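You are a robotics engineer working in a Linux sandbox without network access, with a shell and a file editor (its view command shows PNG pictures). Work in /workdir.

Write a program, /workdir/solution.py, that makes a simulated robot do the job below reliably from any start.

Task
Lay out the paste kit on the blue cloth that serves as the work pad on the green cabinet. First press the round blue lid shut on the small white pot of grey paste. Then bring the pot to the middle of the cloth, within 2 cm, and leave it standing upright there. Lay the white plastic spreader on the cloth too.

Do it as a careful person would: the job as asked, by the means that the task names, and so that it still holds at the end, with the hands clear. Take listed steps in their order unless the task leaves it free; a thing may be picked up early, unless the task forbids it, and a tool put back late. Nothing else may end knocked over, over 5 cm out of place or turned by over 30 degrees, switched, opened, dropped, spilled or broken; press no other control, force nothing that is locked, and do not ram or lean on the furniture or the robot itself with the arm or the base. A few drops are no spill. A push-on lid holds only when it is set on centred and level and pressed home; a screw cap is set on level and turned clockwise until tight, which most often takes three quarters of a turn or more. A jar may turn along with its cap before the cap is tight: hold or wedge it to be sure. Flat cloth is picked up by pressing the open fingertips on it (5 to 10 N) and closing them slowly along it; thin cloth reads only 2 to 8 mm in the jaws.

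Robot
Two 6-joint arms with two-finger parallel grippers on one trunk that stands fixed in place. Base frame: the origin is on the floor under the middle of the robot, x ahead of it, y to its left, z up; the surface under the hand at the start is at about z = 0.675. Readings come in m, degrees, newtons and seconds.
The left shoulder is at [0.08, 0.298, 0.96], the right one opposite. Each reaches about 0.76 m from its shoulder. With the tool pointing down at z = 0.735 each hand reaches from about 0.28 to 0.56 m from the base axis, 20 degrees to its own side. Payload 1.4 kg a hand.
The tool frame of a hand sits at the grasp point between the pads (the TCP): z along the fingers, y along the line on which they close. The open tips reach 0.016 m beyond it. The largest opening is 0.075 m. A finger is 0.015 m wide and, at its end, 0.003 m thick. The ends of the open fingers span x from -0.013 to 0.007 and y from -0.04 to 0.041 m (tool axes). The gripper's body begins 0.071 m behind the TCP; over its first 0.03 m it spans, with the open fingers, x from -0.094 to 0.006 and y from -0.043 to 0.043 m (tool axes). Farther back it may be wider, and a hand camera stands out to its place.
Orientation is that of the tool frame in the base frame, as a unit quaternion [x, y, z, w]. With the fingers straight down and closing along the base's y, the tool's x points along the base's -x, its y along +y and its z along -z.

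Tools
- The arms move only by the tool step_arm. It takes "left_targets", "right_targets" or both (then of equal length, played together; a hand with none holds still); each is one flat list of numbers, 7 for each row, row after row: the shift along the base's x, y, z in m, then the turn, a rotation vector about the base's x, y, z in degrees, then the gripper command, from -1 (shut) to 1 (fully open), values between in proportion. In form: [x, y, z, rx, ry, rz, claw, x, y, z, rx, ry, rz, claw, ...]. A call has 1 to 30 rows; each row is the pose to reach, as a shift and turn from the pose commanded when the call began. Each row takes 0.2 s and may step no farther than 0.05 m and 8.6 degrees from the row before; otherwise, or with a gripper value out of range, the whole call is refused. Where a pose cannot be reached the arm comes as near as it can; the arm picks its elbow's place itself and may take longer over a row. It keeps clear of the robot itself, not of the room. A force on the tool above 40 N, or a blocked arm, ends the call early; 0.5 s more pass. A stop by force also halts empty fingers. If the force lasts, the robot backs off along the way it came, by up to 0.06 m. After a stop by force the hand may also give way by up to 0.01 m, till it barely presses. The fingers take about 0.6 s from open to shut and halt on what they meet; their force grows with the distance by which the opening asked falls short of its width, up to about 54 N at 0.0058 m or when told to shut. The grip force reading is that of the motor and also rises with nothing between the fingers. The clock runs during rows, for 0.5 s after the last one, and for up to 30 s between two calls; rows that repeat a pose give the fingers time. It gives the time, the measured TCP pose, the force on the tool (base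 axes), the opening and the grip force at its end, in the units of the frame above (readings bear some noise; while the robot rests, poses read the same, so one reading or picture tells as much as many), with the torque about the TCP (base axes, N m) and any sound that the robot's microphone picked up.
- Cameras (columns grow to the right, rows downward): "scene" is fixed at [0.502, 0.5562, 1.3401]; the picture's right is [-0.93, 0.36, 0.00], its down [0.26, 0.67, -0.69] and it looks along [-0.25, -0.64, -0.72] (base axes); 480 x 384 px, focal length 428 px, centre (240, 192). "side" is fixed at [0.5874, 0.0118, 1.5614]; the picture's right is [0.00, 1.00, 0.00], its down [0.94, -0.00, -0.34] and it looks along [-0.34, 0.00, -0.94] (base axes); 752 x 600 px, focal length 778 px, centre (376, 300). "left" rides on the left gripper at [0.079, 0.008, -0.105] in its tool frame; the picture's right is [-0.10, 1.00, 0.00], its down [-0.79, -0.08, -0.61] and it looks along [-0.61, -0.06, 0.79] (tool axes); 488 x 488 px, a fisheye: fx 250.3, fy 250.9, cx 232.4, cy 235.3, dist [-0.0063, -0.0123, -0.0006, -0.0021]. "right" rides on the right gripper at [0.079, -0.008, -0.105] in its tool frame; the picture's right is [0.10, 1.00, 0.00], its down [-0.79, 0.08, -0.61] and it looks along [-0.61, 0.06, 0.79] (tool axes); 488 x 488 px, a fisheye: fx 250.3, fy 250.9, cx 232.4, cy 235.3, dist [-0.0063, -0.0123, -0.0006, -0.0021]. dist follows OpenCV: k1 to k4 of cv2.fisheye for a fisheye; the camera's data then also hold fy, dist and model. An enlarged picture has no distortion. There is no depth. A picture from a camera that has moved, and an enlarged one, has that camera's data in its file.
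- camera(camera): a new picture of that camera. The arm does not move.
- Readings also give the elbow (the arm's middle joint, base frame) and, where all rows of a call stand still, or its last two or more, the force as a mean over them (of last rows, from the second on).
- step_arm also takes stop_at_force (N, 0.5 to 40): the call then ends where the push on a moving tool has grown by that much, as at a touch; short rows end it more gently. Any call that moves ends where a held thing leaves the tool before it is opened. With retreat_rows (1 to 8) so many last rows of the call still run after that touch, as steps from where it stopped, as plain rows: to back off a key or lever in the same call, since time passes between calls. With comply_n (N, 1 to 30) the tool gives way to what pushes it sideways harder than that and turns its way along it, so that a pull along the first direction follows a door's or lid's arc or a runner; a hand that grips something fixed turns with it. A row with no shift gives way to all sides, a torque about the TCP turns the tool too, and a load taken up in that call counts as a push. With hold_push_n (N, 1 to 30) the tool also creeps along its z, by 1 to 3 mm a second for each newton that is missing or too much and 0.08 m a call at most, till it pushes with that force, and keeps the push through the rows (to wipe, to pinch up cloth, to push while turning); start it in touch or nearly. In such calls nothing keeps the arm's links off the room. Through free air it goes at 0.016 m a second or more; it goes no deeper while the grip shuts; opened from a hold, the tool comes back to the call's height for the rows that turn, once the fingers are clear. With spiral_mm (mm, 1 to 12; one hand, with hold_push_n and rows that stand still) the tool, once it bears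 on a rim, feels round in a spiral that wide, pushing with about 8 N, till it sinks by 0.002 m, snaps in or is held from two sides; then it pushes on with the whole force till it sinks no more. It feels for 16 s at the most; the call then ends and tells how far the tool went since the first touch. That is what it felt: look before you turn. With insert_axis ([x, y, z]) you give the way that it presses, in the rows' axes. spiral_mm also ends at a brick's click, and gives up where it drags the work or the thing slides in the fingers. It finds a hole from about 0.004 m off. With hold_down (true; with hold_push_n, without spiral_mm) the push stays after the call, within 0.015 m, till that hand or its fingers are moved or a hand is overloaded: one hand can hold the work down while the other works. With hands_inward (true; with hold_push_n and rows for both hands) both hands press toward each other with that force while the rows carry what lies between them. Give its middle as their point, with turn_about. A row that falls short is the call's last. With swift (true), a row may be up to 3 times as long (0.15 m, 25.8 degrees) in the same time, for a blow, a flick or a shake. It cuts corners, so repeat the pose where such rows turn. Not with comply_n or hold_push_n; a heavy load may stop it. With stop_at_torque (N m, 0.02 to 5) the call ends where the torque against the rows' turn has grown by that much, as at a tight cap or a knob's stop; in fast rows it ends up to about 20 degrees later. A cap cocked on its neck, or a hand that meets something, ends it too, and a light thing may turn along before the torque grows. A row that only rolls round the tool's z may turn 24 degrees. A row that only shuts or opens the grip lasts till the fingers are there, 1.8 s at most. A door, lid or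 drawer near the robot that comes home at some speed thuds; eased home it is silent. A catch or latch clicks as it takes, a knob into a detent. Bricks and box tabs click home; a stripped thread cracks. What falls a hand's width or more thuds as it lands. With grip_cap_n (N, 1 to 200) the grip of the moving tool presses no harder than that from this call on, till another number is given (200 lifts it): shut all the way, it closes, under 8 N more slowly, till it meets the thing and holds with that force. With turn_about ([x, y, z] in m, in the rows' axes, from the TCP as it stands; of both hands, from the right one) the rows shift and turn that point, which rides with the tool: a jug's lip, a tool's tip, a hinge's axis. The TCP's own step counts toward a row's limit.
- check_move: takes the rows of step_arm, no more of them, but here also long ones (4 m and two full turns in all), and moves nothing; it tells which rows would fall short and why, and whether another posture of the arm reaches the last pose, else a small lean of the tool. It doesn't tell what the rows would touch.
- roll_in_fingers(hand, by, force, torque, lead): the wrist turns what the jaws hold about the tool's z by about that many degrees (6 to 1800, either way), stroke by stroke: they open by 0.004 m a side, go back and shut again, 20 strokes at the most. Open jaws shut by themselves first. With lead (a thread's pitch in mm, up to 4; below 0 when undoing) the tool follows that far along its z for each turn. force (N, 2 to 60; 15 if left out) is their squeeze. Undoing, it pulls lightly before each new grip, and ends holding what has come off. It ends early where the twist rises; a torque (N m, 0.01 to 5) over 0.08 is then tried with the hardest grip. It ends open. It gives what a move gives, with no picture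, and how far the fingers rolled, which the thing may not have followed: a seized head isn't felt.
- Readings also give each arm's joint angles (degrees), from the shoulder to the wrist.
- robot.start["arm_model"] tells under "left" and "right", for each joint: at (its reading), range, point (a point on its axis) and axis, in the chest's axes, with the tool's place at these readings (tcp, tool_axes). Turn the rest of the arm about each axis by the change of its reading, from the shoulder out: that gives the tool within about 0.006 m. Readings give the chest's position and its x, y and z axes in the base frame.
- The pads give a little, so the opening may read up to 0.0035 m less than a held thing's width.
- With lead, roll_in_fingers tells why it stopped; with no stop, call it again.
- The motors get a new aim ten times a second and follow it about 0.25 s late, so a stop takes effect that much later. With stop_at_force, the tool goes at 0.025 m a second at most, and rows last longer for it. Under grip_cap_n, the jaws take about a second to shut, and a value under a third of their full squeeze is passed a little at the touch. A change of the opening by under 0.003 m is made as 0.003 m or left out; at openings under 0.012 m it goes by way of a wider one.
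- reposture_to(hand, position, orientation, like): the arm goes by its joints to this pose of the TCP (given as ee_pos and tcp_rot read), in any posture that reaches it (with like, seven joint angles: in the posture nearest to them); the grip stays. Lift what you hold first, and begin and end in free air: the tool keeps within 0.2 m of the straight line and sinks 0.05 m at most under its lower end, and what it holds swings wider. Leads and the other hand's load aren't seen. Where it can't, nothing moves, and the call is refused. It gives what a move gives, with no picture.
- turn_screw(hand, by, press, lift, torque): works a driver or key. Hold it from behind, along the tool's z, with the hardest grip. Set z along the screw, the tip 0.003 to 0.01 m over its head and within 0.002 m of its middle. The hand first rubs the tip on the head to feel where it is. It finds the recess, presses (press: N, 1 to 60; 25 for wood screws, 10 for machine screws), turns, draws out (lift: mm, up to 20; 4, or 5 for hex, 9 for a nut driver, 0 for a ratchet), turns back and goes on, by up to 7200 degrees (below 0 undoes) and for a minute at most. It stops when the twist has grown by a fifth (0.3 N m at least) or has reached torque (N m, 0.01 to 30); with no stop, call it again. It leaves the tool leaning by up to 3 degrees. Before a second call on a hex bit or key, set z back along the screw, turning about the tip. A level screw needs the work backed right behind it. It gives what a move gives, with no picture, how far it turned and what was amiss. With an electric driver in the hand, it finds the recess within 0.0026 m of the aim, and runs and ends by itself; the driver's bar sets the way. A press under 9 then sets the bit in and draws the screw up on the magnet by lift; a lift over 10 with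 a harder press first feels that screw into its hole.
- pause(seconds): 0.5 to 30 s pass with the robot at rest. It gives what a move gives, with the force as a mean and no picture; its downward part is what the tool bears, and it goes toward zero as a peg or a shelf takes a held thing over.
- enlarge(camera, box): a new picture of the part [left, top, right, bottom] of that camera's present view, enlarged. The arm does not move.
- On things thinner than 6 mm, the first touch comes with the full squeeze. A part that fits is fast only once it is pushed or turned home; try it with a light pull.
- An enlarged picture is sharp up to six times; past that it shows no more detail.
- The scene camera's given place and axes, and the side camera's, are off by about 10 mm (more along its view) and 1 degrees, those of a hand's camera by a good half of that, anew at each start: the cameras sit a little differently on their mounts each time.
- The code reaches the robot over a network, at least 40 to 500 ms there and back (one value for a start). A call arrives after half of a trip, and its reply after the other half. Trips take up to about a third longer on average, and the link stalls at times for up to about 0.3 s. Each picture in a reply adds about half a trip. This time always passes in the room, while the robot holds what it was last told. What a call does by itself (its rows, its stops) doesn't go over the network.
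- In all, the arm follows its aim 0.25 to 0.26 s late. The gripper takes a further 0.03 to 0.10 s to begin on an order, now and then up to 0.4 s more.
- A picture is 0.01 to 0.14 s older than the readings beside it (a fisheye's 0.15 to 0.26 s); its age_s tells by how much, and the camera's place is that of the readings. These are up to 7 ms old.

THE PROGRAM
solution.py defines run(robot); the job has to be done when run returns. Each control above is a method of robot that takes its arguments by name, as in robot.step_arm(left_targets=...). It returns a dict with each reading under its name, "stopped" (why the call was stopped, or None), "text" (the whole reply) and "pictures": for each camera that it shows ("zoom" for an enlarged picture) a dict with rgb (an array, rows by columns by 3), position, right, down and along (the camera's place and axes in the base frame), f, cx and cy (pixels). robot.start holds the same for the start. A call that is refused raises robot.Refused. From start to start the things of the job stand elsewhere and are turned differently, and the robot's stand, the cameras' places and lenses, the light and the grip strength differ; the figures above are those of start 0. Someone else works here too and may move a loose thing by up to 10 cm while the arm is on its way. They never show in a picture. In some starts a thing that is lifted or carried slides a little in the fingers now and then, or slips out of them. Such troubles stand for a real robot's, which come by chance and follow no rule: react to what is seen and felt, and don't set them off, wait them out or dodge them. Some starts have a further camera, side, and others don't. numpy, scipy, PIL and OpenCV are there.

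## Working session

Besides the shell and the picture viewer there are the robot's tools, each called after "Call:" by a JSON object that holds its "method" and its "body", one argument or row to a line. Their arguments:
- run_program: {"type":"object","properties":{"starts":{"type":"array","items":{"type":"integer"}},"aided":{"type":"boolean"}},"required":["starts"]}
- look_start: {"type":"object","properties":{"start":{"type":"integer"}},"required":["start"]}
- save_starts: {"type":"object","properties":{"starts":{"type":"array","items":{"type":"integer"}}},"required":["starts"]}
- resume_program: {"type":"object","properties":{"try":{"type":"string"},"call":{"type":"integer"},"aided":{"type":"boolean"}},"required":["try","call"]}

Start 0 reads:
time_s: 0.0
left_ee_pos: [0.3351, 0.264, 0.979]
left_tcp_rot: [0.005, 1.0, -0.004, 0.001]
left_wrist_force: [-0.5, -0.3, -0.6]
left_ft_torque: [-0.01, 0.04, -0.02]
left_grip_width: 0.0751
left_gripper_force: 0.0
left_joint angles: [6.3, 10.6, 0.0, 93.2, 76.0, 89.6, 5.7]
left_elbow: [0.1281, 0.292, 1.219]
right_ee_pos: [0.3267, -0.0623, 0.9275]
right_tcp_rot: [-0.002, 1.0, 0.003, -0.001]
right_wrist_force: [-1.2, -0.8, 0.7]
right_ft_torque: [0.01, 0.01, -0.01]
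right_grip_width: 0.0751
right_gripper_force: 0.0
right_joint angles: [37.3, 27.0, 0.0, 83.0, 69.8, 89.6, 37.0]
right_elbow: [0.1712, -0.2152, 1.195]
chest position: [0.0, -0.0001, 0.9601]
chest axes: [[1.0, -0.0002, 0.0], [0.0002, 1.0, 0.0], [0.0, 0.0, 1.0]]
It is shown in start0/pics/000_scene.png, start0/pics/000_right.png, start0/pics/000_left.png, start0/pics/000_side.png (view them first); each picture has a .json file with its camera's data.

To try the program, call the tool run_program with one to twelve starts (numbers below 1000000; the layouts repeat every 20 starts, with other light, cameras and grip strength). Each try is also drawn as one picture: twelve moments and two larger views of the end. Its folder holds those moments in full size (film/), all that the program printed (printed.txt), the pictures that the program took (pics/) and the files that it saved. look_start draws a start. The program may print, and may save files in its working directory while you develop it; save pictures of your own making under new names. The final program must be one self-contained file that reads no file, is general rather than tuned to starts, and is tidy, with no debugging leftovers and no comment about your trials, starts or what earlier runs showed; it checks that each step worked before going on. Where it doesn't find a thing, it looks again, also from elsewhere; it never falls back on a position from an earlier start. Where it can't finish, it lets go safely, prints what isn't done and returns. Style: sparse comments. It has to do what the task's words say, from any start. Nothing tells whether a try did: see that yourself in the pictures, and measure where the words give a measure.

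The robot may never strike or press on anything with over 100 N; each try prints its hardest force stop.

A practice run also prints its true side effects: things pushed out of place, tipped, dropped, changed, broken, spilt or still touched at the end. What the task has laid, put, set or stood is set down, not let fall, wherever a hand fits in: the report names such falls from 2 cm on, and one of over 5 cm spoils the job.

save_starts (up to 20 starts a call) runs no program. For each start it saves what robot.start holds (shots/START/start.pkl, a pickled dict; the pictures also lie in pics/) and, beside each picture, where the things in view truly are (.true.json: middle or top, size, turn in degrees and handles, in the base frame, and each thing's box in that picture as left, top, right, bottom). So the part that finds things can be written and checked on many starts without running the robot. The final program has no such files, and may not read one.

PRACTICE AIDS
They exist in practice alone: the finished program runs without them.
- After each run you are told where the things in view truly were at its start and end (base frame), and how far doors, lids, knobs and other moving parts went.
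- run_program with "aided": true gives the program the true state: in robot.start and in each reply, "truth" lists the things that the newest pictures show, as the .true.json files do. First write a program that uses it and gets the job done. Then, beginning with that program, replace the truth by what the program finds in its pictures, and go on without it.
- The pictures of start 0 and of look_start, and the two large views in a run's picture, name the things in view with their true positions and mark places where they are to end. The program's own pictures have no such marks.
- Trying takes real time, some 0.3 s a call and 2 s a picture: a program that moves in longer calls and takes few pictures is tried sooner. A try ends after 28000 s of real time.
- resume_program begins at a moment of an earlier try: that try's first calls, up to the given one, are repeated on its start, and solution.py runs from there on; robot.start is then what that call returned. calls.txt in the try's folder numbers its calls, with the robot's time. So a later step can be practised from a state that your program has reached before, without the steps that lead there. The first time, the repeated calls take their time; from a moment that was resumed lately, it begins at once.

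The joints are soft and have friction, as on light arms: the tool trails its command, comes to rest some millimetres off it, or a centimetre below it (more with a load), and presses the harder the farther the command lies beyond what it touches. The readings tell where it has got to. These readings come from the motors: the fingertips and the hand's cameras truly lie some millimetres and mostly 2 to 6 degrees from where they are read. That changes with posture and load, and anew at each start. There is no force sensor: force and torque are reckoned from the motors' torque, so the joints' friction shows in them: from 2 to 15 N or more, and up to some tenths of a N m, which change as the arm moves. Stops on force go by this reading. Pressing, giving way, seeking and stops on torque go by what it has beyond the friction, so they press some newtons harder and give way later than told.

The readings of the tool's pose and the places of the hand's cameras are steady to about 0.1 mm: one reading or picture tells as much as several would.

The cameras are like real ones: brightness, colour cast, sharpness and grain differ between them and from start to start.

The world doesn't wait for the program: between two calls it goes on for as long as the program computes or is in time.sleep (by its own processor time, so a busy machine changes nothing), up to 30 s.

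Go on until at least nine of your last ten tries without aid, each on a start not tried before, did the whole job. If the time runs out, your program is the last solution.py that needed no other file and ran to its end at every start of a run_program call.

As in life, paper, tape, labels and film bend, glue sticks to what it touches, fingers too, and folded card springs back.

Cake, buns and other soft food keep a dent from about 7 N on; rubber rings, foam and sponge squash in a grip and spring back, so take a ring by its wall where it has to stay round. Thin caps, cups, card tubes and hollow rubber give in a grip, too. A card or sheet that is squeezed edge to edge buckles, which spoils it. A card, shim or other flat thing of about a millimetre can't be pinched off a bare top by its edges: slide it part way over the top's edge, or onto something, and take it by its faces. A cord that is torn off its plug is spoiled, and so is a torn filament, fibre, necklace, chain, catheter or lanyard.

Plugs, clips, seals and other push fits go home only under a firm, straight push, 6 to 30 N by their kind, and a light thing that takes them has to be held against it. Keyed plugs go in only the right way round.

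```bash
cd /workdir; ls -laR . | head -50; cat start0/pics/*.json
```

```text
.:
total 16
drwxr-xr-x  4 agent agent 4096 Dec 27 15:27 .
drwxr-xr-x 22 root  root  4096 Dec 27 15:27 ..
drwxr-xr-x  2 agent agent 4096 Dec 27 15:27 pics
drwxr-xr-x  3 agent agent 4096 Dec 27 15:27 start0

./pics:
total 8
drwxr-xr-x 2 agent agent 4096 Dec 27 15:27 .
drwxr-xr-x 4 agent agent 4096 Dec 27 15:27 ..

./start0:
total 12
drwxr-xr-x 3 agent agent 4096 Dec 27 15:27 .
drwxr-xr-x 4 agent agent 4096 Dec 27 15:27 ..
drwxr-xr-x 2 agent agent 4096 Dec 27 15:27 pics

./start0/pics:
total 1352
drwxr-xr-x 2 agent agent   4096 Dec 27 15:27 .
drwxr-xr-x 3 agent agent   4096 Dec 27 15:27 ..
-rw-r--r-- 1 agent agent    276 Jan  1  1970 000_left.json
-rw-r--r-- 1 agent agent 319381 Jan  1  1970 000_left.png
-rw-r--r-- 1 agent agent    278 Jan  1  1970 000_right.json
-rw-r--r-- 1 agent agent 281950 Jan  1  1970 000_right.png
-rw-r--r-- 1 agent agent    196 Jan  1  1970 000_scene.json
-rw-r--r-- 1 agent agent 256513 Jan  1  1970 000_scene.png
-rw-r--r-- 1 agent agent    192 Jan  1  1970 000_side.json
-rw-r--r-- 1 agent agent 497162 Jan  1  1970 000_side.png
{"position": [0.2562, 0.273, 1.0838], "right": [0.107, 0.9943, -0.0074], "down": [0.7849, -0.0799, 0.6144], "along": [0.6102, -0.0716, -0.789], "f": 250.3, "cx": 232.4, "cy": 235.3, "fy": 250.9, "dist": [-0.0063, -0.0123, -0.0006, -0.0021], "model": "fisheye", "age_s": 0.208}{"position": [0.2473, -0.0705, 1.0333], "right": [-0.1019, 0.9948, 0.0067], "down": [0.7874, 0.0766, 0.6116], "along": [0.6079, 0.0676, -0.7911], "f": 250.3, "cx": 232.4, "cy": 235.3, "fy": 250.9, "dist": [-0.0063, -0.0123, -0.0006, -0.0021], "model": "fisheye", "age_s": 0.202}{"position": [0.502, 0.5562, 1.3401], "right": [-0.9313, 0.3644, 0.0], "down": [0.2632, 0.6726, -0.6916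], "along": [-0.252, -0.6441, -0.7223], "f": 427.5, "cx": 240.0, "cy": 192.0, "age_s": 0.091}{"position": [0.5874, 0.0118, 1.5614], "right": [0.0041, 1.0, 0.0], "down": [0.9419, -0.0038, -0.336], "along": [-0.336, 0.0014, -0.9419], "f": 778.5, "cx": 376.0, "cy": 300.0, "age_s": 0.051}
```

View /workdir/start0/pics/000_scene.png

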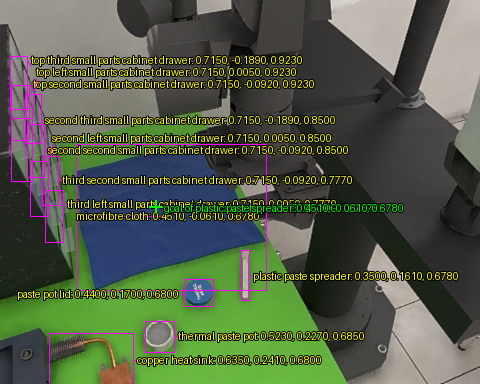

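View /workdir/start0/pics/000_side.png

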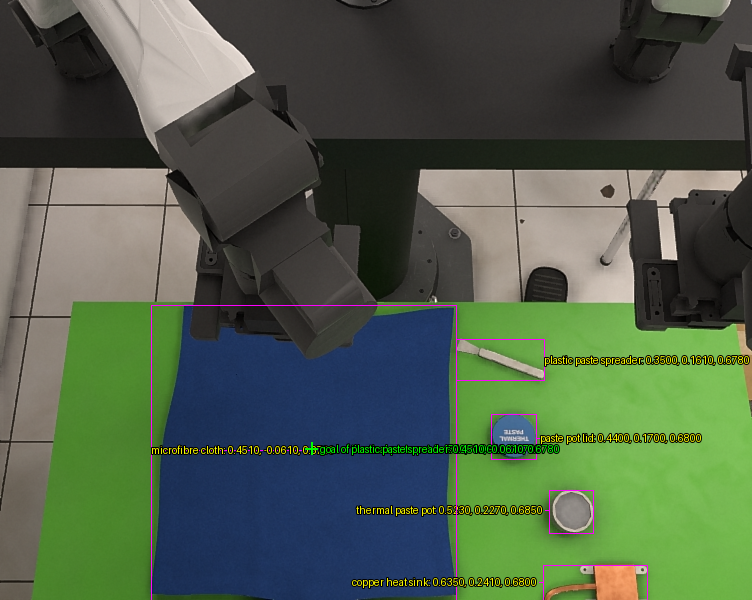

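View /workdir/start0/pics/000_right.png

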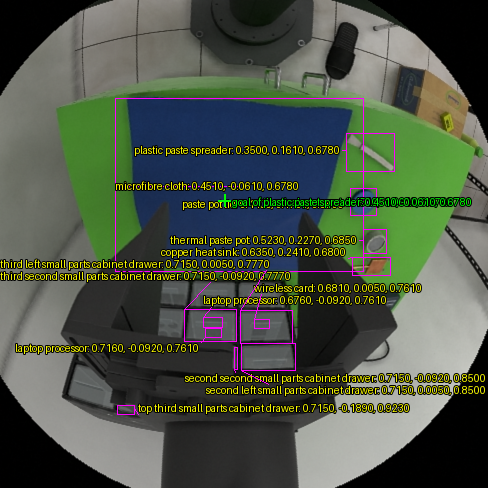

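View /workdir/start0/pics/000_left.png

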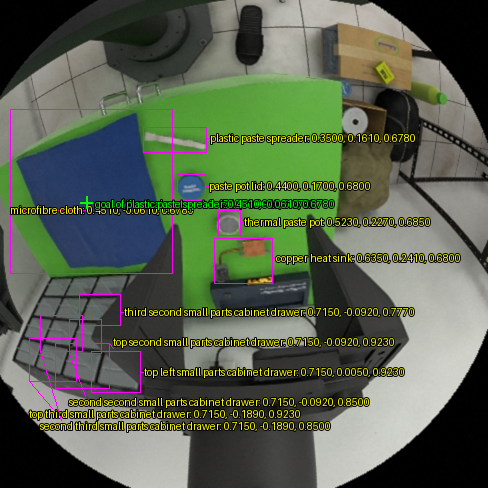

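Call:
{"method": "save_starts", "body": {
  "starts": [0,1,2,3,4,5,6,7,8,9,10,11,12,13,14,15,16,17,18,19]
}}

```text
shots/0: start.pkl, pics/000_scene.true.json, pics/000_right.true.json, pics/000_left.true.json, pics/000_side.true.json
shots/1: start.pkl, pics/000_scene.true.json, pics/000_right.true.json, pics/000_left.true.json, pics/000_side.true.json
shots/2: start.pkl, pics/000_scene.true.json, pics/000_right.true.json, pics/000_left.true.json, pics/000_side.true.json
shots/3: start.pkl, pics/000_scene.true.json, pics/000_right.true.json, pics/000_left.true.json, pics/000_side.true.json
shots/4: start.pkl, pics/000_scene.true.json, pics/000_right.true.json, pics/000_left.true.json, pics/000_side.true.json
shots/5: start.pkl, pics/000_scene.true.json, pics/000_right.true.json, pics/000_left.true.json, pics/000_side.true.json
shots/6: start.pkl, pics/000_scene.true.json, pics/000_right.true.json, pics/000_left.true.json, pics/000_side.true.json
shots/7: start.pkl, pics/000_scene.true.json, pics/000_right.true.json, pics/000_left.true.json, pics/000_side.true.json
shots/8: start.pkl, pics/000_scene.true.json, pics/000_right.true.json, pics/000_left.true.json, pics/000_side.true.json
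shots/9: start.pkl, pics/000_scene.true.json, pics/000_right.true.json, pics/000_left.true.json, pics/000_side.true.json
shots/10: start.pkl, pics/000_scene.true.json, pics/000_right.true.json, pics/000_left.true.json, pics/000_side.true.json
shots/11: start.pkl, pics/000_scene.true.json, pics/000_right.true.json, pics/000_left.true.json, pics/000_side.true.json
shots/12: start.pkl, pics/000_scene.true.json, pics/000_right.true.json, pics/000_left.true.json, pics/000_side.true.json
shots/13: start.pkl, pics/000_scene.true.json, pics/000_right.true.json, pics/000_left.true.json, pics/000_side.true.json
shots/14: start.pkl, pics/000_scene.true.json, pics/000_right.true.json, pics/000_left.true.json, pics/000_side.true.json
shots/15: start.pkl, pics/000_scene.true.json, pics/000_right.true.json, pics/000_left.true.json, pics/000_side.true.json
shots/16: start.pkl, pics/000_scene.true.json, pics/000_right.true.json, pics/000_left.true.json, pics/000_side.true.json
shots/17: start.pkl, pics/000_scene.true.json, pics/000_right.true.json, pics/000_left.true.json, pics/000_side.true.json
shots/18: start.pkl, pics/000_scene.true.json, pics/000_right.true.json, pics/000_left.true.json, pics/000_side.true.json
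shots/19: start.pkl, pics/000_scene.true.json, pics/000_right.true.json, pics/000_left.true.json, pics/000_side.true.json
```

```bash
cd /workdir; ls; ls shots shots/0 shots/0/*; nproc; free -g; python3 -c "import cv2,scipy,numpy;print(cv2.__version__,scipy.__version__,numpy.__version__)"; pip list 2>/dev/null
```

```text
pics
shots
start0
shots/0/start.pkl

shots:
0
1
10
11
12
13
14
15
16
17
18
19
2
3
4
5
6
7
8
9

shots/0:
pics
start.pkl

shots/0/pics:
000_left.json
000_left.png
000_left.true.json
000_right.json
000_right.png
000_right.true.json
000_scene.json
000_scene.png
000_scene.true.json
000_side.json
000_side.png
000_side.true.json
2
               total        used        free      shared  buff/cache   available
Mem:               3           0           3           0           0           3
Swap:              0           0           0
4.12.0 1.16.1 2.3.5
```

```bash
cd /workdir; cat shots/0/pics/000_side.true.json; echo; python3 -c "
import pickle
d=pickle.load(open('shots/0/start.pkl','rb'))
for k,v in d.items():
    if k=='pictures':
        for c,p in v.items(): print(c,{a:(b if a!='rgb' else b.shape) for a,b in p.items()})
    else: print(k,':',v)
"
```

```text
{"time_s": 0.0, "things": [{"name": "thermal paste pot", "centre": [0.523, 0.227, 0.685], "size": [0.044, 0.044, 0.02], "yaw": 37.0, "tilt": 0, "foot_top_z": [0.675, 0.695], "box": [549, 490, 593, 533]}, {"name": "microfibre cloth", "centre": [0.451, -0.061, 0.678], "corners": [[0.606, -0.223, 0.678], [0.608, 0.1, 0.68], [0.286, 0.108, 0.678], [0.283, -0.215, 0.679]], "top_z": 0.681, "own_corners": [[0.286, 0.108, 0.678], [0.283, -0.215, 0.679], [0.606, -0.223, 0.678], [0.608, 0.1, 0.68]], "lies_open": 1.0, "box": [151, 305, 456, 600]}, {"name": "plastic paste spreader", "centre": [0.35, 0.161, 0.678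], "size": [0.105, 0.016, 0.006], "yaw": 68.0, "tilt": 0, "foot_top_z": [0.675, 0.681], "box": [456, 339, 544, 380]}, {"name": "paste pot lid", "centre": [0.44, 0.17, 0.68], "size": [0.049, 0.049, 0.01], "yaw": -90.0, "tilt": 0, "foot_top_z": [0.675, 0.685], "box": [491, 414, 536, 459]}, {"name": "laptop processor", "centre": [0.676, -0.092, 0.761], "size": [0.035, 0.035, 0.003], "yaw": -90.0, "tilt": 0, "foot_top_z": [0.76, 0.762]}, {"name": "top second small parts cabinet drawer", "centre": [0.715, -0.092, 0.923], "handles": [[0.632, -0.092, 0.938]], "moves": "slides", "axis": [-1.0, 0.0, 0.0], "now": 0.0, "shut_open": [0.0, 0.125]}, {"name": "top left small parts cabinet drawer", "centre": [0.715, 0.005, 0.923], "handles": [[0.632, 0.005, 0.938]], "moves": "slides", "axis": [-1.0, 0.0, 0.0], "now": 0.0, "shut_open": [0.0, 0.125]}, {"name": "second second small parts cabinet drawer", "centre": [0.715, -0.092, 0.85], "handles": [[0.632, -0.092, 0.865]], "moves": "slides", "axis": [-1.0, 0.0, 0.0], "now": 0.0, "shut_open": [0.0, 0.125]}, {"name": "wireless card", "centre": [0.681, 0.005, 0.761], "size": [0.03, 0.027, 0.003], "yaw": -90.0, "tilt": 0, "foot_top_z": [0.76, 0.762]}, {"name": "second left small parts cabinet drawer", "centre": [0.715, 0.005, 0.85], "handles": [[0.632, 0.005, 0.865]], "moves": "slides", "axis": [-1.0, 0.0, 0.0], "now": 0.0, "shut_open": [0.0, 0.125]}, {"name": "top third small parts cabinet drawer", "centre": [0.715, -0.189, 0.923], "handles": [[0.632, -0.189, 0.938]], "moves": "slides", "axis": [-1.0, 0.0, 0.0], "now": 0.0, "shut_open": [0.0, 0.125]}, {"name": "second third small parts cabinet drawer", "centre": [0.715, -0.189, 0.85], "handles": [[0.632, -0.189, 0.865]], "moves": "slides", "axis": [-1.0, 0.0, 0.0], "now": 0.0, "shut_open": [0.0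, 0.125]}, {"name": "third second small parts cabinet drawer", "centre": [0.715, -0.092, 0.777], "handles": [[0.632, -0.092, 0.792]], "moves": "slides", "axis": [-1.0, 0.0, 0.0], "now": 0.0, "shut_open": [0.0, 0.125]}, {"name": "third left small parts cabinet drawer", "centre": [0.715, 0.005, 0.777], "handles": [[0.632, 0.005, 0.792]], "moves": "slides", "axis": [-1.0, 0.0, 0.0], "now": 0.0, "shut_open": [0.0, 0.125]}, {"name": "copper heat sink", "centre": [0.635, 0.241, 0.68], "size": [0.13, 0.115, 0.012], "yaw": -90.0, "tilt": 0, "foot_top_z": [0.674, 0.686], "box": [543, 565, 647, 600]}, {"name": "laptop processor", "centre": [0.716, -0.092, 0.761], "size": [0.035, 0.035, 0.003], "yaw": -90.0, "tilt": 0, "foot_top_z": [0.76, 0.762]}]}
stopped : None
text : time_s: 0.0
left_ee_pos: [0.3351, 0.264, 0.979]
left_tcp_rot: [0.005, 1.0, -0.004, 0.001]
left_wrist_force: [-0.5, -0.3, -0.6]
left_ft_torque: [-0.01, 0.04, -0.02]
left_grip_width: 0.0751
left_gripper_force: 0.0
left_joint angles: [6.3, 10.6, 0.0, 93.2, 76.0, 89.6, 5.7]
left_elbow: [0.1281, 0.292, 1.219]
right_ee_pos: [0.3267, -0.0623, 0.9275]
right_tcp_rot: [-0.002, 1.0, 0.003, -0.001]
right_wrist_force: [-1.2, -0.8, 0.7]
right_ft_torque: [0.01, 0.01, -0.01]
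right_grip_width: 0.0751
right_gripper_force: 0.0
right_joint angles: [37.3, 27.0, 0.0, 83.0, 69.8, 89.6, 37.0]
right_elbow: [0.1712, -0.2152, 1.195]
chest position: [0.0, -0.0001, 0.9601]
chest axes: [[1.0, -0.0002, 0.0], [0.0002, 1.0, 0.0], [0.0, 0.0, 1.0]]
time_s : 0.0
left_ee_pos : [0.3351, 0.264, 0.979]
left_tcp_rot : [0.005, 1.0, -0.004, 0.001]
left_wrist_force : [-0.5, -0.3, -0.6]
left_ft_torque : [-0.01, 0.04, -0.02]
left_grip_width : 0.0751
left_gripper_force : 0.0
left_joint angles : [6.3, 10.6, 0.0, 93.2, 76.0, 89.6, 5.7]
left_elbow : [0.1281, 0.292, 1.219]
right_ee_pos : [0.3267, -0.0623, 0.9275]
right_tcp_rot : [-0.002, 1.0, 0.003, -0.001]
right_wrist_force : [-1.2, -0.8, 0.7]
right_ft_torque : [0.01, 0.01, -0.01]
right_grip_width : 0.0751
right_gripper_force : 0.0
right_joint angles : [37.3, 27.0, 0.0, 83.0, 69.8, 89.6, 37.0]
right_elbow : [0.1712, -0.2152, 1.195]
chest position : [0.0, -0.0001, 0.9601]
chest axes : [[1.0, -0.0002, 0.0], [0.0002, 1.0, 0.0], [0.0, 0.0, 1.0]]
scene {'position': array([0.502 , 0.5562, 1.3401]), 'right': array([-0.9313,  0.3644,  0.    ]), 'down': array([ 0.2632,  0.6726, -0.6916]), 'along': array([-0.252 , -0.6441, -0.7223]), 'f': 427.5, 'cx': 240.0, 'cy': 192.0, 'age_s': 0.091, 'rgb': (384, 480, 3)}
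right {'position': array([ 0.2473, -0.0705,  1.0333]), 'right': array([-0.1019,  0.9948,  0.0067]), 'down': array([0.7874, 0.0766, 0.6116]), 'along': array([ 0.6079,  0.0676, -0.7911]), 'f': 250.3, 'cx': 232.4, 'cy': 235.3, 'fy': 250.9, 'dist': array([-0.0063, -0.0123, -0.0006, -0.0021]), 'model': 'fisheye', 'age_s': 0.202, 'rgb': (488, 488, 3)}
left {'position': array([0.2562, 0.273 , 1.0838]), 'right': array([ 0.107 ,  0.9943, -0.0074]), 'down': array([ 0.7849, -0.0799,  0.6144]), 'along': array([ 0.6102, -0.0716, -0.789 ]), 'f': 250.3, 'cx': 232.4, 'cy': 235.3, 'fy': 250.9, 'dist': array([-0.0063, -0.0123, -0.0006, -0.0021]), 'model': 'fisheye', 'age_s': 0.208, 'rgb': (488, 488, 3)}
side {'position': array([0.5874, 0.0118, 1.5614]), 'right': array([0.0041, 1.    , 0.    ]), 'down': array([ 0.9419, -0.0038, -0.336 ]), 'along': array([-0.336 ,  0.0014, -0.9419]), 'f': 778.5, 'cx': 376.0, 'cy': 300.0, 'age_s': 0.051, 'rgb': (600, 752, 3)}
arm_model : {'left': {'at': [6.31, 10.62, 0.0, 93.2, 76.05, 89.62, 5.73], 'range': [[-148.0, 173.0], [-88.0, 118.0], [0.0, 0.0], [2.0, 175.0], [-88.0, 88.0], [2.0, 178.0], [-118.0, 118.0]], 'point': [[0.06, 0.3, -0.0409], [0.0799, 0.2978, 0.0], [0.0799, 0.2978, 0.0], [0.1282, 0.2924, 0.2595], [0.3789, 0.2647, 0.2592], [0.4184, 0.2604, 0.1853], [0.3792, 0.2645, 0.1499]], 'axis': [[0.0, 0.0, -1.0], [0.1099, 0.9939, 0.0], [0.0, 0.0, 0.0], [0.1099, 0.9939, 0.0], [0.1099, 0.9939, 0.0], [0.9939, -0.1099, 0.0023], [-0.0015, 0.0068, 1.0]], 'slides': [False, False, False, False, False, False, False], 'tcp': [0.3354, 0.264, 0.0189], 'tool_axes': [[-0.9999, 0.0102, -0.0016], [0.0102, 0.9999, -0.0068], [0.0015, -0.0068, -1.0]]}, 'right': {'at': [37.29, 27.01, 0.0, 83.02, 69.79, 89.59, 37.05], 'range': [[-148.0, 173.0], [-88.0, 118.0], [0.0, 0.0], [2.0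, 175.0], [-88.0, 88.0], [2.0, 178.0], [-118.0, 118.0]], 'point': [[0.06, -0.3, -0.0409], [0.0759, -0.2879, 0.0], [0.0759, -0.2879, 0.0], [0.1713, -0.2152, 0.2352], [0.3708, -0.0633, 0.2077], [0.4024, -0.0393, 0.1338], [0.3709, -0.0629, 0.0984]], 'axis': [[0.0, 0.0, 1.0], [-0.6058, 0.7956, 0.0], [0.0, 0.0, 0.0], [-0.6058, 0.7956, 0.0], [-0.6058, 0.7956, 0.0], [-0.7956, -0.6058, -0.0033], [-0.0017, 0.0076, -1.0]], 'slides': [False, False, False, False, False, False, False], 'tcp': [0.3267, -0.0621, -0.0325], 'tool_axes': [[-1.0, -0.0043, 0.0017], [-0.0043, 1.0, 0.0076], [-0.0017, 0.0076, -1.0]]}}
```

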